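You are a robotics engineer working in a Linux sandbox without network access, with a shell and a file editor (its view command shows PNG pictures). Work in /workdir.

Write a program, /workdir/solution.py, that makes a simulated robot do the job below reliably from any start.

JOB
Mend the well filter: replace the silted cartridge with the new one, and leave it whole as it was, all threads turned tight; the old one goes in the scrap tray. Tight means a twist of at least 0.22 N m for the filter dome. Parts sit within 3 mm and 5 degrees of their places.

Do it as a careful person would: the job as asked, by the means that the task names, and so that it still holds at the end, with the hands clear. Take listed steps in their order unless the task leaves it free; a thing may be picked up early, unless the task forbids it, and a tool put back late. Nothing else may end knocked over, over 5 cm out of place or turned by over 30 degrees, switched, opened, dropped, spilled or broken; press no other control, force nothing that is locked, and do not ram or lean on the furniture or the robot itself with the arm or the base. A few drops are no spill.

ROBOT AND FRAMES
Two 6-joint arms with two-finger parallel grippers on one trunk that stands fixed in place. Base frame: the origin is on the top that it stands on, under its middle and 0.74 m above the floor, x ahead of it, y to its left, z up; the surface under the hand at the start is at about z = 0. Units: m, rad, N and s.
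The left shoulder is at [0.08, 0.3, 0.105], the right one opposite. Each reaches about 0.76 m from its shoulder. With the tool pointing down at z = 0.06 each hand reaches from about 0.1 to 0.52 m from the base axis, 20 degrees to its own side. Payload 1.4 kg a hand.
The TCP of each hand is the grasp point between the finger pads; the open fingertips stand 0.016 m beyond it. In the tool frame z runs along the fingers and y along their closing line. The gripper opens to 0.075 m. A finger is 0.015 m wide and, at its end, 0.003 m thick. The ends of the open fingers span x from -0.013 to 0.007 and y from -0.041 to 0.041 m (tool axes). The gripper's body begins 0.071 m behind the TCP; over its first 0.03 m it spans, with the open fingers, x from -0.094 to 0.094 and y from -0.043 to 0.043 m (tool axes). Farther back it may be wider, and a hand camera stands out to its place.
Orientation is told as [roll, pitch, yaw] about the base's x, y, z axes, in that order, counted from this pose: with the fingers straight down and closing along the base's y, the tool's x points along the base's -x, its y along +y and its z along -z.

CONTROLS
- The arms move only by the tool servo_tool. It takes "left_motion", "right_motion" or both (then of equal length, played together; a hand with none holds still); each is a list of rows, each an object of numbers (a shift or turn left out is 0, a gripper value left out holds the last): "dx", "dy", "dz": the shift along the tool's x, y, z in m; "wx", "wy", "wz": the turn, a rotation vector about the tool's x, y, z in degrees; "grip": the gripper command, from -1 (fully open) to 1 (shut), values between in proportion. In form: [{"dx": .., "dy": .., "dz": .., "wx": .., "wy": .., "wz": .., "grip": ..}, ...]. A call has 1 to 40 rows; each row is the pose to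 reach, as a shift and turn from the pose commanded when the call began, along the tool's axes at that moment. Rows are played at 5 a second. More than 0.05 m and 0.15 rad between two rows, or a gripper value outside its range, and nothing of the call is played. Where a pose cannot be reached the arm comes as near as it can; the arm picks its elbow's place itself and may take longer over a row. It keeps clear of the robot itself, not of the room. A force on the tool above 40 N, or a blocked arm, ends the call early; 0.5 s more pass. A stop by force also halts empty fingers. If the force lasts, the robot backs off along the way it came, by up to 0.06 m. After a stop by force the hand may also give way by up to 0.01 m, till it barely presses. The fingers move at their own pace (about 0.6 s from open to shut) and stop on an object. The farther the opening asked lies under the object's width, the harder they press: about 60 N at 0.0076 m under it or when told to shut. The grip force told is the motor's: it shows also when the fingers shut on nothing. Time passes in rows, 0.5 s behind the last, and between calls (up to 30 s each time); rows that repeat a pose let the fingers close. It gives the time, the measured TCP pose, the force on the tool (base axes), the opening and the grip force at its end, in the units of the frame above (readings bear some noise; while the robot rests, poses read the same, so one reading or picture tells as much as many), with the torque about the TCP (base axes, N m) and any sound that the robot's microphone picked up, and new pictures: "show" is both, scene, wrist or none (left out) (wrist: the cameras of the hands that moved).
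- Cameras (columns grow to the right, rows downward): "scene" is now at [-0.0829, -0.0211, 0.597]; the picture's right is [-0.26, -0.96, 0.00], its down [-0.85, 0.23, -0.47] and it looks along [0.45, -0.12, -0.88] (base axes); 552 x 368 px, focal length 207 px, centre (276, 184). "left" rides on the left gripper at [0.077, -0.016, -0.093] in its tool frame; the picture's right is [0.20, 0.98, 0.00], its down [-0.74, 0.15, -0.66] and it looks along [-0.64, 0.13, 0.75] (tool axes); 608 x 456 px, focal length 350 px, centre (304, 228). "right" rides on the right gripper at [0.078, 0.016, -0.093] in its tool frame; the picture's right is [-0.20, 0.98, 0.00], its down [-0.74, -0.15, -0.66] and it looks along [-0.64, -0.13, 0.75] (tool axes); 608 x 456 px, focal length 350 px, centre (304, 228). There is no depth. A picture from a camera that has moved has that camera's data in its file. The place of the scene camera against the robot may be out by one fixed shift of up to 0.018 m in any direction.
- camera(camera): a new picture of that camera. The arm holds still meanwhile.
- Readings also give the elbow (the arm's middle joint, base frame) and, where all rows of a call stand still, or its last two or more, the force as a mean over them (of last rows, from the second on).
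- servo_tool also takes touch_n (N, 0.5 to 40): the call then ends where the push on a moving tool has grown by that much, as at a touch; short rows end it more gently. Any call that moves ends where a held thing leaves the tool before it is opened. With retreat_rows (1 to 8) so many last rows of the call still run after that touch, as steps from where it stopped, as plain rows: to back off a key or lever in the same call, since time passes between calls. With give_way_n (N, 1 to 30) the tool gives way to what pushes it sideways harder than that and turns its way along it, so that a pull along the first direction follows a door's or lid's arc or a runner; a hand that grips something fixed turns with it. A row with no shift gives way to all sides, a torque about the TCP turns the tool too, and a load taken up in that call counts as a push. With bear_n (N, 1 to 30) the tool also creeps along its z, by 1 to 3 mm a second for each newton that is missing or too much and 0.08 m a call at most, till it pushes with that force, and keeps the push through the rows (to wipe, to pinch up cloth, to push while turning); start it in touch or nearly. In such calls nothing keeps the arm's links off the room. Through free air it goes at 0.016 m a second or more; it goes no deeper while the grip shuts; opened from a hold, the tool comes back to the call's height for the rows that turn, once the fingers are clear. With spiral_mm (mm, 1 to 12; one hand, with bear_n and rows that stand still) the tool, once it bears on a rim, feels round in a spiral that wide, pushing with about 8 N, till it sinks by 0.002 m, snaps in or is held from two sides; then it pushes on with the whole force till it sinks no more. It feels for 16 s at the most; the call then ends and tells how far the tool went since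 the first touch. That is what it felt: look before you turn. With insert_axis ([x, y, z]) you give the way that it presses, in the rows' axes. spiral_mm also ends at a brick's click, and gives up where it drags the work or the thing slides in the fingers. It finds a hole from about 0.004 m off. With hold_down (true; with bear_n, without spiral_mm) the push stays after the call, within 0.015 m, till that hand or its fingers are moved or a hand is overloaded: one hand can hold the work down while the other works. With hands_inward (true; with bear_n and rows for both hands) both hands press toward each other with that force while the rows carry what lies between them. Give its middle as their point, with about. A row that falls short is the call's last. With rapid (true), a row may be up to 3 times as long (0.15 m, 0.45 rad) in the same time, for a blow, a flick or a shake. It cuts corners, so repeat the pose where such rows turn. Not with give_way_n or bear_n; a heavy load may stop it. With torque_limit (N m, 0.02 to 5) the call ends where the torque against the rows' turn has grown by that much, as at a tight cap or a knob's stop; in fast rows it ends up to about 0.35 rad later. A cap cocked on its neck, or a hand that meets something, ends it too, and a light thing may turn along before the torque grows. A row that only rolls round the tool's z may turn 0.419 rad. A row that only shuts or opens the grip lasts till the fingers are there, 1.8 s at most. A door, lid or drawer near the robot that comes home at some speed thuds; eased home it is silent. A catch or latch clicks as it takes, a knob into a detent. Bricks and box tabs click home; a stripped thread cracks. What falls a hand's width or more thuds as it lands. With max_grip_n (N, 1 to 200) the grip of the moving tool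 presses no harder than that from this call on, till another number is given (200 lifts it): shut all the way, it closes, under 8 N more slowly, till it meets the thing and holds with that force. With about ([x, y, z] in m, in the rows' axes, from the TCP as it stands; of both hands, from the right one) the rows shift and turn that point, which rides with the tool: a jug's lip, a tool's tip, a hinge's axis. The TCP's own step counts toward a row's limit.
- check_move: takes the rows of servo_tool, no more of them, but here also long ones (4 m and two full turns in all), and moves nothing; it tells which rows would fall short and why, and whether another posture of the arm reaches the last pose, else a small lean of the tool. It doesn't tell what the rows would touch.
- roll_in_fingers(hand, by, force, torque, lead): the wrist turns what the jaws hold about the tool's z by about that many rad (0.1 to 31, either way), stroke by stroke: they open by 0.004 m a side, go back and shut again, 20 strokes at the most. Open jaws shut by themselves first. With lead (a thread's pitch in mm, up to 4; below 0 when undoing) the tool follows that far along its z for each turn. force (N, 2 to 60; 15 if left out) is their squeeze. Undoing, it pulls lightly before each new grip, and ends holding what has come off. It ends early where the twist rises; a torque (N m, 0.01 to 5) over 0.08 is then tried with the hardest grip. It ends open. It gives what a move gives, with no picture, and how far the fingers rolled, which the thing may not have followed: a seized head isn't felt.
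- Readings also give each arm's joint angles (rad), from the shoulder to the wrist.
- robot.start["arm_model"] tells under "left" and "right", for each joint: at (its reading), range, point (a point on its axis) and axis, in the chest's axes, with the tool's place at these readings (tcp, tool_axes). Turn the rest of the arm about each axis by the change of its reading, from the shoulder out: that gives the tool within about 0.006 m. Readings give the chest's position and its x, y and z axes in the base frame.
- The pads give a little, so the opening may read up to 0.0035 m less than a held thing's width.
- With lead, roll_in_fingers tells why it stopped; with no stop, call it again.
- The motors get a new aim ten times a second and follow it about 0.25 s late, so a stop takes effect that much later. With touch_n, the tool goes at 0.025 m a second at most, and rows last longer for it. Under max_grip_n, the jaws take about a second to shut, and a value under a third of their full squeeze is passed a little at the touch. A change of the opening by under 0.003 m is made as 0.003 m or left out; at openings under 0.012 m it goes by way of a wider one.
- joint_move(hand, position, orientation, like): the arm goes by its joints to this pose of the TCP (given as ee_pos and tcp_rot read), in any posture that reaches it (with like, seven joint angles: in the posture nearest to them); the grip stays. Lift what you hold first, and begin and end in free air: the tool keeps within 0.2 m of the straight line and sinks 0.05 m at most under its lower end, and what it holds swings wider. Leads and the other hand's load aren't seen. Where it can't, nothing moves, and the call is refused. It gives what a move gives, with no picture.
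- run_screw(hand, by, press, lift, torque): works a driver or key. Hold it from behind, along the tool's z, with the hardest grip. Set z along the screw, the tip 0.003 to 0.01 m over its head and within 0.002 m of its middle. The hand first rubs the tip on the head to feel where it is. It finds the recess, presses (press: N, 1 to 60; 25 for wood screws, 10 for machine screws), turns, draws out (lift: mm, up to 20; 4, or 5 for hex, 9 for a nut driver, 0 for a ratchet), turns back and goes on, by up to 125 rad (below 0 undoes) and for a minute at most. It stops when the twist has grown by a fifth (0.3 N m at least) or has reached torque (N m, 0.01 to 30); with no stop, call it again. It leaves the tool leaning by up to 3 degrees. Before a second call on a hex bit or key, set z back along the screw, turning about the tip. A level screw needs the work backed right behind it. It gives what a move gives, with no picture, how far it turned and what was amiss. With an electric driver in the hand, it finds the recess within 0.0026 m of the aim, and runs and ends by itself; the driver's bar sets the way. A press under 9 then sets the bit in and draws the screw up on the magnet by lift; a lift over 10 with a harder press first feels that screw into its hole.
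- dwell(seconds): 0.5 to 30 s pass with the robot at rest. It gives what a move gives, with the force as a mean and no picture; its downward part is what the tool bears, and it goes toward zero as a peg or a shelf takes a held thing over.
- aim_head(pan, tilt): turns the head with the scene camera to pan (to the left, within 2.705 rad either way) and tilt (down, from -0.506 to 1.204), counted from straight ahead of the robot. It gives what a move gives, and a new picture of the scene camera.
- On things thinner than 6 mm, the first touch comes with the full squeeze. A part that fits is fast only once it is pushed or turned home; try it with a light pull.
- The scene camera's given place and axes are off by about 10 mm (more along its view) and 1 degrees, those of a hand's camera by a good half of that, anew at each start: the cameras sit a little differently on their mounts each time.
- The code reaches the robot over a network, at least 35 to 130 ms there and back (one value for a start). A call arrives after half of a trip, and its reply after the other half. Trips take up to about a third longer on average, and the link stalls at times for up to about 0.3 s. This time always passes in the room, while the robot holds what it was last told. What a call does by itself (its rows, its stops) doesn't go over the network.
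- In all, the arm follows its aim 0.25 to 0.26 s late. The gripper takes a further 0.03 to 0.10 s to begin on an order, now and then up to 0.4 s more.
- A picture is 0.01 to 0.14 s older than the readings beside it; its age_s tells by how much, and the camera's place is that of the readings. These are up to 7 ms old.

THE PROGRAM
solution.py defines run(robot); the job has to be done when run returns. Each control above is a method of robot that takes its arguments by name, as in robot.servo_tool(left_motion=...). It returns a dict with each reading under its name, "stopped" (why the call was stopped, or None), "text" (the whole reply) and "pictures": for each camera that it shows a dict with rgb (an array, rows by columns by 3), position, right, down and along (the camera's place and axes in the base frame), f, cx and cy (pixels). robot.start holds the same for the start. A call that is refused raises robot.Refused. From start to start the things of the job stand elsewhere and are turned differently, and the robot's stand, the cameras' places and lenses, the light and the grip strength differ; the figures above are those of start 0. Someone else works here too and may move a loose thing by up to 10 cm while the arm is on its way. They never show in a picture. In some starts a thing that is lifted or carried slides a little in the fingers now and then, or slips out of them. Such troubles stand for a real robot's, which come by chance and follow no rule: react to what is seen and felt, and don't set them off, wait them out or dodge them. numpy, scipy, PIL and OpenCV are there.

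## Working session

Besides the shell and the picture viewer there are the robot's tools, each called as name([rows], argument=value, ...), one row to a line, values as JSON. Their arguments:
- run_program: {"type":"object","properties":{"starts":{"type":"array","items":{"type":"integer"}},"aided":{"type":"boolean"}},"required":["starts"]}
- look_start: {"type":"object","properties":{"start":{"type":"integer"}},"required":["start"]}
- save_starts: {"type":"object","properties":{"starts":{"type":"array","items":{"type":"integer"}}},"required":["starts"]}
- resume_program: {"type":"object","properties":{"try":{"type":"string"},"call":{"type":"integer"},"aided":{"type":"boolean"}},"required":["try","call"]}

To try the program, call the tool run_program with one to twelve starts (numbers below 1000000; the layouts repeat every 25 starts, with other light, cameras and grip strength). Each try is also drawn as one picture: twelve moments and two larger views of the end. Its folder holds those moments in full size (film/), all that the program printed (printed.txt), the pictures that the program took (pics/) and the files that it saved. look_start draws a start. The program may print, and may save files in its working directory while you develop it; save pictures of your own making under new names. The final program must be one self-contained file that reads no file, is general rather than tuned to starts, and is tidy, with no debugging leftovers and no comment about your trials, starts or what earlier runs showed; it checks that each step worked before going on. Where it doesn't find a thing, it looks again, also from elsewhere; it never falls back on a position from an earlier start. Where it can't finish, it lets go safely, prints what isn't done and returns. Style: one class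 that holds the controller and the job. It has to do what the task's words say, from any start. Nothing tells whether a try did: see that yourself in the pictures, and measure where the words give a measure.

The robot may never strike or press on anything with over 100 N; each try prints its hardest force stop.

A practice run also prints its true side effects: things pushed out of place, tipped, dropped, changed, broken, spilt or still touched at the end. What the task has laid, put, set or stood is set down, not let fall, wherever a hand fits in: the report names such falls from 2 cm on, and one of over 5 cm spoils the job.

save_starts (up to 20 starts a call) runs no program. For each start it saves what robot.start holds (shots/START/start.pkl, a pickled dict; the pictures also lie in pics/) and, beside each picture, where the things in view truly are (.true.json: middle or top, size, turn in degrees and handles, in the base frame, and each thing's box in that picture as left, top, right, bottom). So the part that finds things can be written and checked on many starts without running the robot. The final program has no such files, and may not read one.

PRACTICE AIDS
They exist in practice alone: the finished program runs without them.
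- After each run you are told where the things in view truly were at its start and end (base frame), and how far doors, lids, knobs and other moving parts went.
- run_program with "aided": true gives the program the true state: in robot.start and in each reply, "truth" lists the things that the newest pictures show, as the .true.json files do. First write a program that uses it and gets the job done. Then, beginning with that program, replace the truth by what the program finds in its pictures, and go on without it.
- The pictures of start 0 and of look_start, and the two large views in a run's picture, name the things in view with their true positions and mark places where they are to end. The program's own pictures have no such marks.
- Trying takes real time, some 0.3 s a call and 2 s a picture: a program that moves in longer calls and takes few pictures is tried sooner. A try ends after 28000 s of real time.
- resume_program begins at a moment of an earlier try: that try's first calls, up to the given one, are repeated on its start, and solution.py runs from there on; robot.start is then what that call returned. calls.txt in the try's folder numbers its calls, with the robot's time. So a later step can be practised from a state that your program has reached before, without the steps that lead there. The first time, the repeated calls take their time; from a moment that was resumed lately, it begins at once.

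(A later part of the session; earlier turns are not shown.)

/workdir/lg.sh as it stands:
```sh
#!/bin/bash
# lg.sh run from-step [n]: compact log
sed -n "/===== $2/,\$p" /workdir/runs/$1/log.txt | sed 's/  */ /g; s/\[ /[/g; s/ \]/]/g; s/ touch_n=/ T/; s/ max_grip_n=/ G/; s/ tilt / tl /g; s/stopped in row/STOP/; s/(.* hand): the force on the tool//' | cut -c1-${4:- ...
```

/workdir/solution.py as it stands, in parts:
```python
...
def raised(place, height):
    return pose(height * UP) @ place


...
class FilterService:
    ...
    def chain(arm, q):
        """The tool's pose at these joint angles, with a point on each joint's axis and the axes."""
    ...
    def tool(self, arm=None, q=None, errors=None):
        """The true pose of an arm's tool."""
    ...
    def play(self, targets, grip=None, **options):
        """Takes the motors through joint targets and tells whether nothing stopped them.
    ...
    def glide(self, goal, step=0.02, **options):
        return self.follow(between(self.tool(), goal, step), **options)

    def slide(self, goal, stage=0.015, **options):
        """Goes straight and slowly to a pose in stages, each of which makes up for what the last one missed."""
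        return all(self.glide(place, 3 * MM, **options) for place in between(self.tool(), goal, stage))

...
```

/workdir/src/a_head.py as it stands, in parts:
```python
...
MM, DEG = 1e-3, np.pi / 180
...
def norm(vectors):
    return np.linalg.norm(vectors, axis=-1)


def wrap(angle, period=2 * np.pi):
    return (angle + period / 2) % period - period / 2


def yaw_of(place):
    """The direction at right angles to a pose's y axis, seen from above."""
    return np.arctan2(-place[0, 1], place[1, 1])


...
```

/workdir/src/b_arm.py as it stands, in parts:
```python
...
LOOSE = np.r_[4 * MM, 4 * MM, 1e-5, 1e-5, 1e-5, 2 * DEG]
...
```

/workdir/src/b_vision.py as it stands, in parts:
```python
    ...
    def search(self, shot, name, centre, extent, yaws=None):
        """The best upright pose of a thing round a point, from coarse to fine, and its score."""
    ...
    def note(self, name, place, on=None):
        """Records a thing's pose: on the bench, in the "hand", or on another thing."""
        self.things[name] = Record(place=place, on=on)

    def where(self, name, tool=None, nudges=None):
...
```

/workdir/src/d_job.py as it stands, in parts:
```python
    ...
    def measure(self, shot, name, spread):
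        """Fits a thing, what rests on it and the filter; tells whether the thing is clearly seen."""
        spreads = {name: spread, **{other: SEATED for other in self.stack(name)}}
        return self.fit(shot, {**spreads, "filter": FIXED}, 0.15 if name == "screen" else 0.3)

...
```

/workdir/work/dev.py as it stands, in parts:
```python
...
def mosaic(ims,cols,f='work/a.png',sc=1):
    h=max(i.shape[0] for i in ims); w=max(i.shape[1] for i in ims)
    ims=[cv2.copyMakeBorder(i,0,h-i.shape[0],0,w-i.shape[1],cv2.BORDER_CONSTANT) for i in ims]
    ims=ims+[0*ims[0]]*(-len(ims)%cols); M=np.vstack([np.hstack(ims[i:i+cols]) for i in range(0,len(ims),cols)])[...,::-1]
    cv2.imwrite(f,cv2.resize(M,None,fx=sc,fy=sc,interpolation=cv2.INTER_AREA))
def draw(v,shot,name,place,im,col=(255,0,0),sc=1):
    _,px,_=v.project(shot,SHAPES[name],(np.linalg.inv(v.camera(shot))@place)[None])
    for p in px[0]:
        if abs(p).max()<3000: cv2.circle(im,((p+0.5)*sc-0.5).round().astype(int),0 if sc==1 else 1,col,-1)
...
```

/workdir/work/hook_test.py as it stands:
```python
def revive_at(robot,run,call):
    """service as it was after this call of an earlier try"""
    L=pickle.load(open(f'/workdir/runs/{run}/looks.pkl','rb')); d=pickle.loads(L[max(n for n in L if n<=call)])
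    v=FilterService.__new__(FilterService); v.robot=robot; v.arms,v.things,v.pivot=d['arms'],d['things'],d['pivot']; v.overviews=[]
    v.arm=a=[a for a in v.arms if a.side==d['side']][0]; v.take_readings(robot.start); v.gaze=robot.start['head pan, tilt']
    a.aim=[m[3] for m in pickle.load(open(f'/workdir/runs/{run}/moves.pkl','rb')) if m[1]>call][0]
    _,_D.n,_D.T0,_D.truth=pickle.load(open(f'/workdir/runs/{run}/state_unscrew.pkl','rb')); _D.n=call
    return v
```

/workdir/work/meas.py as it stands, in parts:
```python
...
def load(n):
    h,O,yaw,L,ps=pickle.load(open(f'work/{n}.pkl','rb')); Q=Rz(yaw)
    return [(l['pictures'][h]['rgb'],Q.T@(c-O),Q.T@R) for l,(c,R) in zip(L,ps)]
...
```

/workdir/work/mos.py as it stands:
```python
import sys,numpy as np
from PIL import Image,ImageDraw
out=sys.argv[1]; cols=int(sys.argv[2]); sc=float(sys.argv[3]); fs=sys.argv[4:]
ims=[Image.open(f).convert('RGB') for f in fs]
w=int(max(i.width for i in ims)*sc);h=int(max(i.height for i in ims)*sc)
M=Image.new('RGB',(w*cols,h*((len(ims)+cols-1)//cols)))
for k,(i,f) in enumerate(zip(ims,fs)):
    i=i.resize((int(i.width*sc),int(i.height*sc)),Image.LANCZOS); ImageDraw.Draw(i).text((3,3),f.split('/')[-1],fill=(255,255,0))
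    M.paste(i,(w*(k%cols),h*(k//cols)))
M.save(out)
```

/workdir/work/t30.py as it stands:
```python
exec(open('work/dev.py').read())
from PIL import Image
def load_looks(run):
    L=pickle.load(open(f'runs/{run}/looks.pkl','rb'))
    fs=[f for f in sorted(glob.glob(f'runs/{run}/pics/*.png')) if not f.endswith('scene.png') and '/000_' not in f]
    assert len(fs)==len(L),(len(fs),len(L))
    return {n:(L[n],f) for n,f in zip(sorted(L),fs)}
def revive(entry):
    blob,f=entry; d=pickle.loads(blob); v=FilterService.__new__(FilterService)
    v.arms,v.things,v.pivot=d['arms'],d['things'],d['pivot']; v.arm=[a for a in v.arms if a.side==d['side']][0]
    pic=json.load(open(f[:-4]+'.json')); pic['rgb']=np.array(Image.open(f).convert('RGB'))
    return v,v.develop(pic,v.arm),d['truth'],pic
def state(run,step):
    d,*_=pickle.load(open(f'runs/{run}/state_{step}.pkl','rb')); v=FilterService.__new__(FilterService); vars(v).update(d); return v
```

```bash
cd /workdir && ./lg.sh 024_start46 refit_screen 40 190; ./lg.sh 024_start46 remove_screen 40 190 | tail -25; echo; tail -30 runs/024_start38/log.txt | sed 's/  */ /g' | cut -c1-200
```

```text
237 ===== refit_screen
237 TAKE screen @[243.5 115.2 40.] [669s]
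237 plan -> (right 0.279 0.979)
238 t=373 r n=12 [-42.7 -205.1 112.6] yaw 57 tl 16.1 F [1 1 3] Mz -0.04 w 0.075 
239 search screen hand 0.98 [-27.5 -184.6 0.] 0
239 fit True {'filter': 0.57, 'bung': 0.65, 'screen': 0.31} tool [-0.3 0.7 0.8] moved [-2.1 0.1 0.] err[-2.1 -2.4 -0.5] tl 0.0/0
240 t=375 r n=2 [-31.9 -186.2 89.9] yaw 56 tl 15.6 F [-1 -3 -2] Mz 0.06 w 0.075 
240 GRASP screen @[213.9 -69.3 50.] [675s]
241 t=376 r n=5 T12 [-28.6 -182.3 76.3] yaw 56 tl 16.1 F [1 -1 3] Mz 0.03 w 0.075 
242 t=378 r n=5 T12 [-30.7 -185.9 63.3] yaw 56 tl 15.9 F [2 3 2] Mz 0.04 w 0.075 
243 t=379 r n=5 T12 [-27.3 -184.4 51.1] yaw 57 tl 16.3 F [-2 1 2] Mz -0.06 w 0.075 
244 t=380 r n=1 [-30.3 -183.4 49.4] yaw 56 tl 16.0 F [2 2 2] Mz 0.05 w 0.075 
245 t=381 r n=1 [-30.6 -184.3 49.6] yaw 56 tl 16.1 F [4 4 1] Mz 0.05 w 0.075 
246 t=382 r n=4 G50 [-30.9 -183.8 49.6] yaw 55 tl 16.1 F [1 1 0] Mz 0.05 w 0.0546 
247 skip screen err[-1.1 -2.4 -0.5] tl 0.0/0
248 t=384 r n=4 [-30.5 -184.3 61.4] yaw 55 tl 15.8 F [0 0 -4] Mz 0.0 w 0.0546 <scre err[-0.8 -3. 0.3] tl 0.4/0>
249 t=386 r n=5 [-31. -184.9 72.2] yaw 55 tl 16.3 F [0 0 -5] Mz 0.02 w 0.0546 <scre err[-1.1 -2.4 0.1] tl 0.2/0>
249 PUT screen @[243.5 115.2 40.] filter [693s]
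249 BRING screen @[243.5 115.2 40.] [693s]
250 skip screen err[-1.1 -2.4 0.1] tl 0.2/0
251 t=388 r n=17 [-31.7 -184.5 151.3] yaw 56 tl 16.2 F [-1 0 0] Mz 0.04 w 0.0 <scre err[-19.8 -5.2 101.2] tl 0.1/0> STOP 5 (right hand): the held thing left the tool; the commanded pose is n
251 travel -> False
252 t=392 r n=13 [-2.4 1.9 161.1] yaw 66 tl 17.3 F [-1 -4 -2] Mz 0.02 w 0.0 <scre err[9.7 181.8 111.] tl 1.1/0>
253 t=398 r n=27 [106.8 -416.1 207.2] yaw 0 tl 16.7 F [6 0 4] Mz -0.08 w 0.0 <scre err[117.7 -237.7 157.1] tl 0.7/0>
121 t=221 l n=4 [1.4 1. 123.9] yaw -46 tl 10.0 F [-4 4 -4] Mz 0.07 w 0.0544 <scre err[0.1 0.5 -0.8] tl 0.1/0>
122 t=222 l n=4 [0.7 0.2 136.5] yaw -46 tl 10.1 F [-3 5 -4] Mz -0.01 w 0.0544 <scre err[-0.5 -0.4 -1.1] tl 0.2/0>
123 t=224 l n=4 [1.3 -0.4 147.5] yaw -46 tl 10.0 F [-4 4 -5] Mz 0.01 w 0.0544 <scre err[-0.9 0. -0.1] tl 0.1/0>
124 t=225 l n=4 [1.3 -0.3 157.6] yaw -46 tl 10.3 F [-2 2 -4] Mz 0.0 w 0.0544 <scre err[-0.9 0.1 -0.] tl 0.4/0>
124 PUT screen @[214. -64.8 0.] None [428s]
124 BRING screen @[214. -64.8 0.] [428s]
125 skip screen err[-0.9 0.1 -0.] tl 0.4/0
126 t=228 l n=14 [-29.6 -179.8 72.7] yaw -67 tl 9.3 F [4 -9 2] Mz 0.02 w 0.0544 <scre err[-0.2 0.3 0.1] tl 0.6/1>
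127 skip screen err[-0.2 0.3 0.1] tl 0.6/1
127 bring -> -1.171
127 LOWER screen @[214. -64.8 0.] -1.171 [440s]
128 t=229 l n=2 [-28. -181.5 68.5] yaw -67 tl 10.0 F [2 -7 2] Mz 0.05 w 0.0544 <scre err[0.4 0.5 -0.1] tl 0.1/0>
129 t=231 l n=4 T8 [-28.7 -180.4 58.3] yaw -67 tl 10.0 F [4 -10 1] Mz 0.08 w 0.0544 <scre err[-0.2 0.5 0.7] tl 0.1/0>
130 t=232 l n=4 T8 [-28.1 -181.6 50.6] yaw -67 tl 10.5 F [1 -2 2] Mz 0.04 w 0.0544 <scre err[-0.6 0.2 -1.] tl 0.5/0>
131 t=233 l n=2 T6 [-27.2 -183.4 51.5] yaw -67 tl 10.8 F [-3 8 -3] Mz 0.05 w 0.0544 <scre err[0.4 0.3 -0.2] tl 0.8/1> STOP 2  changed by as much as was asked; the commanded pose now li
131 lower -> True
131 LET_GO screen @[214. -64.8 0.] None [451s]
132 t=235 l n=2 [-27.2 -184.7 52.4] yaw -67 tl 11.0 F [-1 3 0] Mz 0.01 w 0.075 <scre err[-0.6 -2.1 2.8] tl 1.1/0>
133 t=236 l n=5 [-26.9 -182.8 62.7] yaw -67 tl 10.5 F [-1 0 -3] Mz 0.11 w 0.075 
134 t=238 l n=6 [-27.7 -185.3 77.6] yaw -67 tl 10.9 F [0 1 -4] Mz 0.05 w 0.075 
135 t=240 l n=5 [-26.9 -184.8 93.1] yaw -67 tl 11.0 F [0 0 -4] Mz 0.02 w 0.075 
136 t=240 l n=2 [-37.6 -157.5 112.1] yaw -67 tl 11.2 F [3 -6 2] Mz 0.05 w 0.075 
137 search screen hand 0.97 [-25.5 -181.1 0.] 0
137 fit True {'filter': 0.31, 'bung': 0.44, 'screen': 0.51} tool [-0.6 -0.3 -0.1] moved [-2. -1.5 -0.] err[0. -0.5 -0.5] tl 0.0/0
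137 ===== scrap_old_cartridge

163 t=276 r n=1 [ 229.8 -257.5 98.3] yaw -17 tilt 18.4 F [12 -4 3] Mz -0.04 w 0.046 <old err[16.4 15.4 -2.2] tilt 0.7/0>
164 t=277 r n=1 [ 237.9 -260. 105.3] yaw -17 tilt 20.5 F [-8 4 -2] Mz -0.02 w 0.046 <old err[16.6 16.4 -4.2] tilt 1.5/2>
165 t=278 r n=1 [ 231.4 -257.8 97. ] yaw -17 tilt 18.7 F [10 -4 2] Mz 0.0 w 0.046 <old err[16.2 16.3 -2.5] tilt 0.4/0>
166 t=279 r n=1 [ 234. -259.1 100.8] yaw -17 tilt 19.5 F [ 4 -2 -2] Mz 0.0 w 0.046 <old err[17.2 16. -2.7] tilt 0.5/1>
167 t=279 r n=1 [ 231.7 -258.3 100.9] yaw -17 tilt 19.3 F [ 2 -1 -2] Mz 0.0 w 0.046 <old err[16.8 15.7 -2.6] tilt 0.3/1>
168 t=280 r n=4 touch_n=8 [ 231.1 -258.6 98.9] yaw -17 tilt 19.0 F [-4 2 -4] Mz -0.05 w 0.046 <old err[16. 15.4 -2.6] tilt 0.1/1> stopped in row 3 (right hand): the force on the tool changed by as muc
168 lower -> False
169 t=282 r n=3 [ 232.5 -258.1 104.3] yaw -17 tilt 19.6 F [-4 1 -4] Mz 0.0 w 0.046 <old err[16.7 15.9 -3.2] tilt 0.6/1>
170 skip old cartridge err[16.7 15.9 -3.2] tilt 0.6/1
170 LOWER old cartridge @[ 523.6 -438.7 4. ] -0.291 [545s]
171 t=282 r n=1 [ 234. -258.2 104.3] yaw -17 tilt 19.3 F [-11 4 -4] Mz -0.01 w 0.046 <old err[17. 16. -4.1] tilt 0.2/1>
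172 t=283 r n=1 [ 229.5 -257.3 98.6] yaw -17 tilt 18.0 F [2 0 2] Mz -0.03 w 0.046 <old err[15.8 13.9 -3.9] tilt 1.1/1>
173 t=284 r n=1 [ 236.2 -259.9 102. ] yaw -17 tilt 19.3 F [-8 4 -3] Mz 0.0 w 0.046 <old err[16.3 14.8 -3.5] tilt 0.5/1>
174 t=285 r n=1 [ 234.3 -259.2 99.8] yaw -17 tilt 18.6 F [ 5 -2 2] Mz -0.02 w 0.046 <old err[16.1 14.3 -2.7] tilt 0.6/1>
175 t=286 r n=1 [ 232. -258.6 96.8] yaw -17 tilt 18.1 F [ 6 -1 -1] Mz -0.03 w 0.046 <old err[15.6 14.9 -2.7] tilt 1.1/1>
176 t=286 r n=4 touch_n=8 [ 232.3 -258.4 95.8] yaw -17 tilt 18.2 F [-6 2 -4] Mz 0.01 w 0.046 <old err[15.9 15. -3.7] tilt 0.9/1> stopped in row 2 (right hand): the force on the tool changed by as much
176 lower -> False
177 t=288 r n=4 [ 230. -257.9 104.6] yaw -17 tilt 18.0 F [13 -4 3] Mz 0.0 w 0.046 <old err[16.4 14.2 -1.9] tilt 1.1/1>
178 skip old cartridge err[16.4 14.2 -1.9] tilt 1.1/1
178 LOWER old cartridge @[ 523.6 -438.7 4. ] -0.291 [556s]
179 t=289 r n=2 [ 232.3 -257.8 99.4] yaw -17 tilt 18.9 F [12 -4 2] Mz -0.01 w 0.046 <old err[16.2 15.4 -2.1] tilt 0.2/1>
180 t=290 r n=1 [ 236. -260.7 103.1] yaw -17 tilt 20.1 F [-2 1 -4] Mz 0.01 w 0.046 <old err[16.5 14.8 -3.3] tilt 1.1/2>
181 t=290 r n=1 [ 235.2 -259. 100.8] yaw -17 tilt 19.7 F [-8 2 -4] Mz 0.02 w 0.046 <old err[16.5 16.3 -3.6] tilt 0.6/1>
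182 t=291 r n=1 [ 230.3 -257.3 98.8] yaw -17 tilt 18.8 F [12 -4 3] Mz 0.03 w 0.046 <old err[16.1 15.7 -2.7] tilt 0.3/1>
183 t=292 r n=1 [ 231.9 -259.1 101.1] yaw -17 tilt 19.3 F [-4 1 -3] Mz -0.05 w 0.046 <old err[16. 15. -3.4] tilt 0.3/1>
184 t=293 r n=4 touch_n=8 [ 234.4 -259.3 100.5] yaw -17 tilt 19.8 F [-7 3 -5] Mz 0.01 w 0.046 <old err[16.7 15. -3.9] tilt 0.8/2> stopped in row 3 (right hand): the force on the tool changed by as muc
184 lower -> False
185 t=294 r n=2 [ 234.6 -259.6 106.7] yaw -17 tilt 20.1 F [-12 4 -5] Mz 0.01 w 0.046 <old err[16.1 15.6 -3.8] tilt 1.0/2>
186 skip old cartridge err[16.1 15.6 -3.8] tilt 1.0/2
187 t=299 r n=18 [ 59. -119.6 207.4] yaw 0 tilt 16.3 F [ 5 -2 3] Mz -0.09 w 0.046 <old err[ 7.5 6.5 -0.1] tilt 2.7/2>
```

```bash
cd /workdir && head -12 runs/024_start29/log.txt | cut -c1-150; python - <<'E'
import json
for s in range(25):
    T={}
    for c in 'left','right','scene':
        for t in json.load(open(f'shots/{s}/pics/000_{c}.true.json'))['things']: T[t['name']]=t
    print(s,*[f"{n[:7]}({t['centre'][0]:.2f},{t['centre'][1]:.2f},{t['yaw']:.0f})" for n,t in T.items() if 'centre' in t and n!='wire screen'])
E
python work/mos.py work/a.png 2 1.0 runs/024_start29/pics/*scene.png; cat work/dev.py work/t22.py
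```

```text
0 ===== survey
1   t=2 l n=6 [349.2 299.3 208. ] yaw -0 tilt 16.6 F [ 4 -1  4] Mz 0.04 w 0.075 
2   t=4 r n=6 [ 350.6 -300.3  208.6] yaw 0 tilt 16.6 F [ 1  2 -2] Mz -0.03 w 0.075 
3   search leaflet scene 0.39 [-15.  433.1   0. ] 140
3   search dome scene 0.6 [234. 206.  53.] 0
3   search filter scene 0.43 [240.2 203.5   0. ] 43
3 CALIBRATE [11s]
3 travel -> False
3 travel -> False
3 travel -> False
3 travel -> False
3 travel -> False
0 new car(0.07,-0.09,-170) filter (0.25,0.10,-90) scrap t(0.27,-0.29,-90) leaflet(0.57,0.02,-106) seal gr(0.67,-0.64,-75)
1 new car(0.41,-0.23,39) filter (0.25,-0.18,-45) scrap t(0.54,-0.44,-45) leaflet(0.53,-0.03,-37)
2 new car(0.35,-0.35,86) filter (0.21,-0.21,-45) leaflet(0.46,-0.14,-39) scrap t(0.50,-0.47,-45)
3 filter (0.21,-0.21,-45) leaflet(0.58,-0.17,-57) scrap t(0.50,-0.47,-45)
4 new car(0.33,0.12,77) filter (0.21,0.21,45) scrap t(0.47,0.50,45)
5 new car(0.40,-0.30,156) filter (0.25,-0.18,-45) scrap t(0.54,-0.44,-45) leaflet(0.51,0.02,-60)
6 new car(0.47,-0.28,120) filter (0.25,-0.18,-45) scrap t(0.54,-0.44,-45) leaflet(0.49,0.01,-41)
7 new car(0.26,-0.38,35) filter (0.25,-0.18,-45) scrap t(0.54,-0.44,-45) leaflet(0.61,-0.15,-45)
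8 new car(0.39,-0.31,94) filter (0.25,-0.18,-45) scrap t(0.54,-0.44,-45) leaflet(0.52,0.01,-50)
9 new car(0.45,-0.26,63) filter (0.25,-0.18,-45) scrap t(0.54,-0.44,-45) leaflet(0.53,-0.07,-58)
10 new car(0.39,-0.15,-138) filter (0.28,-0.21,-44) scrap t(0.43,-0.43,-54) leaflet(0.56,-0.00,-45)
11 new car(0.35,-0.33,155) filter (0.25,-0.18,-45) scrap t(0.54,-0.44,-45) leaflet(0.54,-0.01,-43)
12 new car(0.41,-0.32,115) filter (0.25,-0.18,-45) scrap t(0.54,-0.44,-45) leaflet(0.61,-0.18,-58)
13 new car(0.44,-0.33,163) filter (0.28,-0.21,-41) leaflet(0.47,-0.10,-50) scrap t(0.57,-0.47,-45)
14 new car(0.24,-0.37,46) filter (0.25,-0.18,-45) scrap t(0.54,-0.44,-45) leaflet(0.58,-0.11,-37)
15 new car(0.32,0.39,40) sealing(0.39,0.32,-135) filter (0.39,0.32,-135) silted (0.39,0.32,-135) scrap t(0.21,0.10,126) leaflet(0.57,0.02,-148)
16 new car(0.22,-0.14,113) filter (0.25,0.10,-90) scrap t(0.27,-0.29,-90) leaflet(0.60,0.04,-99) seal gr(0.67,-0.64,-75)
17 new car(0.36,-0.36,-145) filter (0.21,-0.21,-45) leaflet(0.57,-0.14,-57) scrap t(0.50,-0.47,-45)
18 new car(0.50,-0.21,24) filter (0.25,-0.18,-45) scrap t(0.54,-0.44,-45) leaflet(0.52,0.02,-37)
19 new car(0.38,-0.29,62) filter (0.25,-0.18,-45) scrap t(0.54,-0.44,-45) leaflet(0.54,-0.06,-47)
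20 new car(0.38,-0.28,130) filter (0.25,-0.18,-45) scrap t(0.54,-0.44,-45) leaflet(0.52,0.04,-45)
21 new car(0.12,-0.01,46) filter (0.25,0.10,-90) scrap t(0.27,-0.29,-90) leaflet(0.54,0.08,-85) seal gr(0.67,-0.64,-75)
22 new car(0.32,0.05,137) filter (0.20,0.15,-90) leaflet(0.52,0.15,-79) scrap t(0.22,-0.24,-90) seal gr(0.61,-0.59,-75)
23 new car(0.10,0.06,-157) filter (0.25,0.10,-90) scrap t(0.27,-0.29,-90) leaflet(0.57,-0.06,-96) seal gr(0.67,-0.64,-75)
24 new car(0.10,0.06,-110) filter (0.25,0.10,-90) scrap t(0.27,-0.29,-90) leaflet(0.57,0.08,-103) seal gr(0.67,-0.64,-75)
import pickle,json,glob,time,sys,os
src=''.join(open(f).read() for f in sorted(glob.glob('/workdir/src/*.py')))
exec(compile(src,'src','exec'))
np.set_printoptions(suppress=True,linewidth=170,precision=3)
def shot_start(s):
    st=pickle.load(open(f'shots/{s}/start.pkl','rb'))
    T={t['name']:t for f in glob.glob(f'shots/{s}/pics/*.true.json') for t in json.load(open(f))['things']}
    return st,T
def mosaic(ims,cols,f='work/a.png',sc=1):
    h=max(i.shape[0] for i in ims); w=max(i.shape[1] for i in ims)
    ims=[cv2.copyMakeBorder(i,0,h-i.shape[0],0,w-i.shape[1],cv2.BORDER_CONSTANT) for i in ims]
    ims=ims+[0*ims[0]]*(-len(ims)%cols); M=np.vstack([np.hstack(ims[i:i+cols]) for i in range(0,len(ims),cols)])[...,::-1]
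    cv2.imwrite(f,cv2.resize(M,None,fx=sc,fy=sc,interpolation=cv2.INTER_AREA))
def draw(v,shot,name,place,im,col=(255,0,0),sc=1):
    _,px,_=v.project(shot,SHAPES[name],(np.linalg.inv(v.camera(shot))@place)[None])
    for p in px[0]:
        if abs(p).max()<3000: cv2.circle(im,((p+0.5)*sc-0.5).round().astype(int),0 if sc==1 else 1,col,-1)
FIXED=np.array([1e-5]*6)
def replay(n):
    """service, log entries and true camera poses (board frame) of a multi-view run"""
    h,O,yaw,L,ps=pickle.load(open(f'work/ba_{n}.pkl','rb')); s=int(n.split('start')[1]) if 'start' in n else 0
    st,_=shot_start(s%25); v=FilterService(Record(start=st)); v.arm=[a for a in v.arms if a.side==h][0]
    v.frame=np.linalg.inv(upright(O,yaw)); v.note('filter',np.eye(4))
    C=[v.frame@framed(c,R.T) for c,R in ps]
    v.arm.mount=np.linalg.inv(v.reading(L[0],h))@framed(L[0]['pictures'][h]['position'],[L[0]['pictures'][h][a] for a in('right','down','along')])
    return v,L,C
def zoom(v,shot,rgb,names,centre,half=110,sc=4):
    view=np.linalg.inv(v.camera(shot)); m=v.pixels(shot,apply(view,np.array([centre]))[0]); o=m-half
    im=cv2.warpAffine(rgb,np.array([[sc,0,-o[0]*sc],[0,sc,-o[1]*sc]]),(2*half*sc,)*2,flags=cv2.INTER_CUBIC); im=(255*(im/255.)**0.7).astype(np.uint8)
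    B=[(n,view@v.where(n)) for n in v.things]+[('finger',view@v.tool(shot.arm)@f) for f in v.fingers(shot.arm)]
    for n,p in B:
        if n not in names: continue
        seen,px,_=[a[0] for a in v.project(shot,SHAPES[n],p[None])]
        for u in (px[v.in_sight(shot,seen,px,B)]-o)*sc: cv2.circle(im,u.round().astype(int),1,(255,0,0),-1)
    return im
exec(open('work/dev.py').read())
ims=[]
for s in range(25):
    st,T=shot_start(s); v=FilterService(Record(start=st)); shot=v.develop(st['pictures']['scene']); im=st['pictures']['scene']['rgb'].copy(); out=[]
    for n,tn,z in (('dome','filter dome',0.053),('filter','filter dome',0),('leaflet','leaflet',0),('tray','scrap tray',0),('new cartridge','new cartridge',0)):
        t0=time.time()
        P,sc=v.search(shot,n,[0.3,0,z],0.8) if n!='filter' else v.search(shot,n,v.where('dome')[:3,3]*[1,1,0],0.01)
        e=f"{norm(P[:2,3]-T[tn]['centre'][:2])*1e3:.0f}" if tn in T and 'centre' in T[tn] else '?'
        if SHAPES[n].period and e!='?': e+=f"/{wrap(yaw_of(P)-T[tn]['yaw']*DEG,SHAPES[n].period)/DEG:.0f}"
        out.append(f"{n[:4]} {sc:.2f} {e} {time.time()-t0:.1f}s"); v.note(n,P); draw(v,shot,n,P,im,(0,255,0))
    print(s,' | '.join(out)); ims.append(im)
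mosaic([ims[i] for i in (0,2,3,4,7,10,14,15,22)],3)
```

View /workdir/work/a.png

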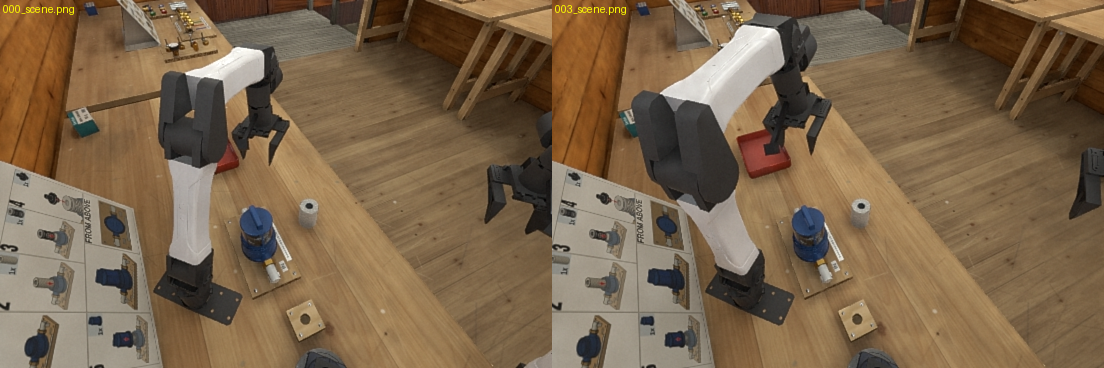

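```bash
cd /workdir && sed -n '158,170p' runs/024_start38/calls.txt | cut -c1-120; grep -n "LOWER old" runs/024_start38/log.txt | head -2
cat src/*.py work/debug.py work/hook_test.py > solution.py; cat >> solution.py <<'E'
def run(robot):
    v=revive_at(robot,'024_start38',167); a=v.arm
    def show(tag): print(tag,round(v.reply['clock'],1),(v.tool()[:3,3]*1e3).round(1),'F',v.reply['right_ft_force'],[l[:230] for l in v.reply['text'].split('\n') if not l.startswith(('clock','left_','right_','chest','head pan','left joints','right joints','stops so')) and l.strip()])
    def bear(n,rows):
        v.play([a.q]*rows,bear_n=n,insert_axis=(-v.chain(a,a.aim)[0][2,:3]).tolist()); show(f'bear{n} r{rows}')
    show('start')
    bear(4,1); bear(4,2); bear(4,3); bear(4,5); bear(4,3)
    v.glide(raised(v.tool(),0.01)); show('up')
    v.slide(raised(v.tool(),-0.02),touch_n=8); show('slide'); bear(4,2); bear(8,2)
    v.glide(raised(v.tool(),0.01)); show('up')
    for k in range(5): v.glide(raised(v.tool(),-0.004),0.002); show('step')
E
```

```text
158 271.4 s servo_tool
159 273.0 s servo_tool
160 274.3 s servo_tool
161 275.5 s servo_tool
162 275.6 s camera
163 276.4 s servo_tool
164 277.1 s servo_tool
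165 277.9 s servo_tool
166 278.6 s servo_tool
167 279.4 s servo_tool
168 280.5 s servo_tool
169 281.7 s servo_tool
170 281.7 s camera
212:153 LOWER old cartridge @[ 523.6 -438.7    4. ] -0.291 [516s]
223:162 LOWER old cartridge @[ 523.6 -438.7    4. ] -0.291 [533s]
```

resume_program(try="024_start38", call=167, aided=true)

```text
start 38: the program ran to its end; ended at 297 s after 16 calls; force stops 0; side effects: wf silted is still touched; picture: runs/026_start38/film.png
truly, at the start (base frame, m): new cartridge middle [0.438, -0.327, 0.035], turned 163.0 degrees; wire screen middle [0.283, -0.212, 0.071], turned -45.0 degrees; filter dome middle [0.283, -0.212, 0.102], turned -41.0 degrees; scrap top [0.573, -0.474, 0.004], turned -45.0 degrees; leaflet middle [0.475, -0.101, 0.133], turned -50.0 degrees; scrap tray middle [0.573, -0.474, 0.018], turned -45.0 degrees
truly, at the end (base frame, m): new cartridge middle [0.438, -0.327, 0.035], turned 163.0 degrees; wire screen middle [0.151, 0.04, 0.031], turned 0.0 degrees; sealing bung middle [0.151, 0.039, 0.066], turned 0.0 degrees; filter dome middle [0.327, -0.423, 0.049], turned -18.0 degrees; silted cartridge middle [0.521, -0.463, 0.039], turned -90.0 degrees; scrap tray middle [0.573, -0.474, 0.018], turned -45.0 degrees; leaflet middle [0.475, -0.101, 0.133], turned -50.0 degrees
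start 279.4 [ 521.9 -439.   100.8] F [2.6, -1.5, -1.7] []
bear4 r1 280.2 [ 520.3 -439.    98.9] F [11.0, -3.7, 3.8] []
bear4 r2 281.1 [ 520.9 -438.7   95.3] F [13.3, -4.5, 2.6] []
bear4 r3 282.3 [ 520.2 -438.2   88.5] F [12.1, -3.2, 1.9] []
bear4 r5 283.9 [ 519.7 -438.    77. ] F [11.5, -3.8, 1.8] []
bear4 r3 285.1 [ 520.  -437.9   70.7] F [8.0, -2.7, 0.0] []
up 285.9 [ 521.1 -438.6   80.4] F [-0.3, -0.1, -4.0] []
slide 288.4 [ 521.2 -438.3   69.8] F [-7.8, 3.2, -3.3] ["stopped in row 3 (right hand): the force on the tool changed by as much as was asked; the commanded pose now lies on the row's line, as far along as the tool got"]
bear4 r2 289.3 [ 518.5 -437.1   66.8] F [3.6, -1.2, 1.5] []
bear8 r2 290.3 [ 516.6 -436.3   59.3] F [8.2, -2.2, 4.2] []
up 291.1 [ 518.7 -437.5   66.3] F [1.8, 0.2, -3.3] []
step 292.2 [ 518.9 -437.    66.4] F [2.1, -1.0, 1.7] []
step 293.4 [ 519.  -437.2   62.4] F [1.1, -1.1, 2.0] []
step 294.4 [ 519.6 -437.6   59.3] F [-1.8, 0.9, 2.1] []
step 295.3 [ 519.4 -437.5   58.1] F [1.2, -0.6, 8.1] []
step 296.5 [ 519.4 -437.9   56.9] F [-2.2, 0.4, 11.3] []
```

```bash
cd /workdir && cp -r src work/src_024 && grep -ho "'bung': [0-9.]*" runs/0{17,24}_*/log.txt | sort | uniq -c | sort -k3 -n | head -8; grep -ho "'screen': [0-9.]*" runs/024_*/log.txt | sort | uniq -c | sort -k3 -n | head -5; tail -5 runs/024_start40/log.txt | cut -c1-160; cat > work/t40.py <<'E'
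exec(open('work/t30.py').read())
ims=[]
for run in sorted(glob.glob('runs/024_*'))+sorted(glob.glob('runs/017_*')):
    run=run[5:]; L=load_looks(run)
    for n,e in L.items():
        d=pickle.loads(e[0]); th=d['things'].get('old cartridge')
        if th is None or th.on!='hand': continue
        v,shot,tr,pic=revive(e)
        if norm(v.where('old cartridge')[:2,3]-v.where('tray')[:2,3])>0.1: continue
        P0=v.where('tray'); P,s=v.search(shot,'tray',P0[:3,3],0.15); v.note('tray',P); ok=v.measure(shot,'tray',LOOSE); P1=v.where('tray')
        print(run,n,round(s,2),(P[:2,3]-P0[:2,3])*1e3,ok,v.clarity,(P1[:2,3]-P0[:2,3])*1e3,round(wrap(yaw_of(P1)-yaw_of(P0),np.pi)/DEG))
        im=pic['rgb'].copy(); draw(v,shot,'tray',P1,im,(0,255,0)); ims.append(im); break
mosaic(ims[:12],4,sc=0.55)
E
python work/t40.py
```

```text
      1 'bung': 0.37
      1 'bung': 0.41
      1 'bung': 0.44
      1 'bung': 0.46
      1 'bung': 0.55
      1 'bung': 0.56
      1 'bung': 0.58
      2 'bung': 0.6
      1 'screen': 0.26
      2 'screen': 0.31
      1 'screen': 0.34
      1 'screen': 0.39
      2 'screen': 0.41
125   search dome hand 0.69 [  -2.4 -168.7    0. ] -24
125   fit True {'filter': 0.33, 'dome': 0.69} tool [-0.3  0.5 -0.8] moved [0.  0.6 0. ] err[-1.  -0.1 -0.5] tilt 0.0/0 dyaw -1 true 112
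125   fit True {'filter': 0.28, 'dome': 0.67} tool [ 0.1 -0.   0. ] moved [ 0.  -0.1  0. ] err[-1.  -0.2 -0.5] tilt 0.1/0 dyaw -1 true 112
125 ===== remove_screen
126   t=235 l n=11 [-51.6 -18.3 210.4] yaw 1 tilt 16.7 F [ 6 -1  4] Mz -0.03 w 0.075 
024_start25 179 0.37 [-5.5   2.75] True {'filter': 0, 'tray': np.float64(0.7338469293382432)} [-2.14   1.682] 2
024_start27 158 0.38 [-8.25  5.5 ] True {'filter': 0, 'tray': np.float64(0.5987045581524189)} [-5.716  8.06 ] -1
024_start30 155 0.6 [5.5 5.5] True {'filter': 0, 'tray': np.float64(0.6066538866828469)} [4.796 6.641] -1
024_start31 156 0.33 [-19.25   8.25] True {'filter': 0, 'tray': np.float64(0.7054332627190484)} [-14.343  13.268] -1
024_start38 153 0.39 [-13.75  19.25] True {'filter': 0, 'tray': np.float64(0.5779257774353027)} [-12.119  20.968] -1
024_start43 159 0.51 [-5.5  5.5] True {'filter': 0, 'tray': np.float64(0.5882855705592943)} [-4.534  6.608] 0
024_start46 169 0.34 [ 19.25 -55.  ] False {'filter': 0, 'tray': np.float32(0.007991035)} [ 19.25 -55.  ] 85
024_start47 155 0.36 [-74.25 -63.25] False {'filter': 0, 'tray': np.float64(0.16598327792420678)} [-74.25 -63.25] -1
024_start48 174 0.37 [-16.5    8.25] True {'filter': 0, 'tray': np.float64(0.6627635955810547)} [-11.669   4.99 ] 0
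017_start0 182 0.36 [ 0.   -8.25] True {'filter': np.float32(0.027330035), 'tray': np.float64(0.6809743932775549)} [ 3.541 -7.808] 1
017_start1 158 0.31 [-8.25  8.25] True {'filter': 0, 'tray': np.float64(0.6922481421268347)} [-0.115  2.925] 1
017_start10 159 0.34 [-2.75  5.5 ] True {'filter': 0, 'tray': np.float64(0.8027652852675494)} [-0.722  2.489] -1
017_start15 171 0.37 [2.75 8.25] True {'filter': 0, 'tray': np.float64(0.6364156362172719)} [3.499 5.744] 0
017_start7 153 0.35 [-8.25  8.25] True {'filter': 0, 'tray': np.float64(0.6634940011160714)} [-0.872  3.495] 0
```

View /workdir/work/a.png

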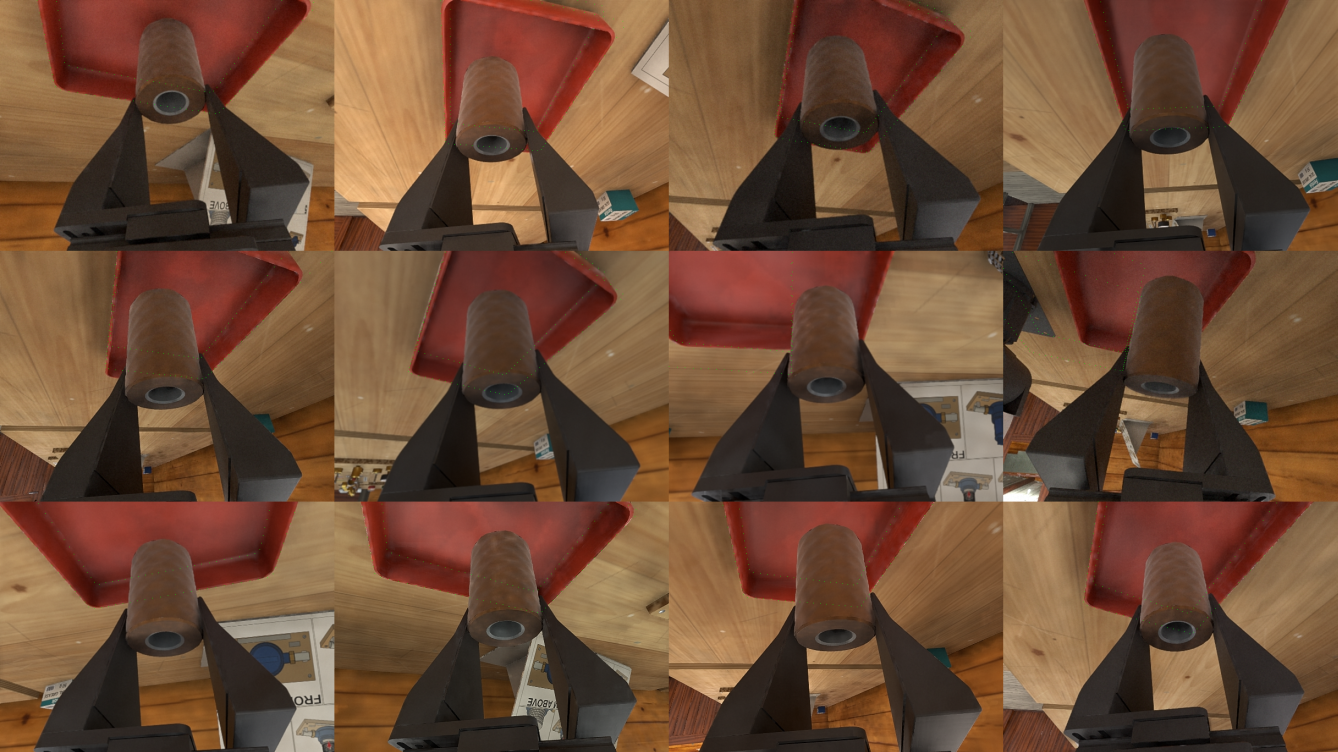

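```bash
cd /workdir && grep -n "search tray" runs/024_*/log.txt | cut -c1-120; grep -h "PUT old" runs/024_start46/log.txt; python work/mos.py work/a.png 2 1.0 runs/024_start46/pics/*scene.png runs/024_start40/pics/*scene.png; ls runs/024_start46/pics/*scene.png runs/024_start40/pics/*scene.png
```

```text
runs/024_start25/log.txt:25:18   search tray scene 0.44 [  20.  -393.2    0. ] 89
runs/024_start27/log.txt:25:18   search tray scene 0.0 [ 202.5 -170.     0. ] 126
runs/024_start27/log.txt:28:20   search tray hand 0.61 [ 293.2 -263.5    0. ] 136
runs/024_start30/log.txt:25:18   search tray scene 0.22 [ 294.  -223.5    0. ] 49
runs/024_start30/log.txt:28:20   search tray hand 0.45 [ 285.8 -267.5    0. ] 136
runs/024_start31/log.txt:25:18   search tray scene 0.23 [ 274.2 -244.5    0. ] 139
runs/024_start31/log.txt:28:20   search tray hand 0.57 [ 293.5 -263.8    0. ] 136
runs/024_start38/log.txt:25:18   search tray scene 0.09 [ 257.5 -231.7    0. ] 142
runs/024_start38/log.txt:28:20   search tray hand 0.38 [ 279.5 -275.8    0. ] 135
runs/024_start39/log.txt:25:18   search tray scene 0.21 [ 286.8 -254.     0. ] 140
runs/024_start39/log.txt:28:20   search tray hand 0.48 [ 289.5 -267.8    0. ] 135
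runs/024_start40/log.txt:25:18   search tray scene 0.54 [-182.  -218.8    0. ] 126
runs/024_start43/log.txt:25:18   search tray scene 0.28 [ 297.2 -263.     0. ] 136
runs/024_start43/log.txt:28:20   search tray hand 0.49 [ 291.8 -268.5    0. ] 135
runs/024_start46/log.txt:25:18   search tray scene 0.45 [  15.2 -384.8    0. ] 91
runs/024_start47/log.txt:25:18   search tray scene 0.39 [  18.5 -383.5    0. ] 89
runs/024_start48/log.txt:25:18   search tray scene 0.47 [  26.3 -397.5    0. ] 91
166 PUT old cartridge @[ 278.1 -224.2    4. ] tray [535s]
runs/024_start40/pics/000_scene.png
runs/024_start40/pics/003_scene.png
runs/024_start40/pics/021_scene.png
runs/024_start46/pics/000_scene.png
runs/024_start46/pics/003_scene.png
runs/024_start46/pics/022_scene.png
```

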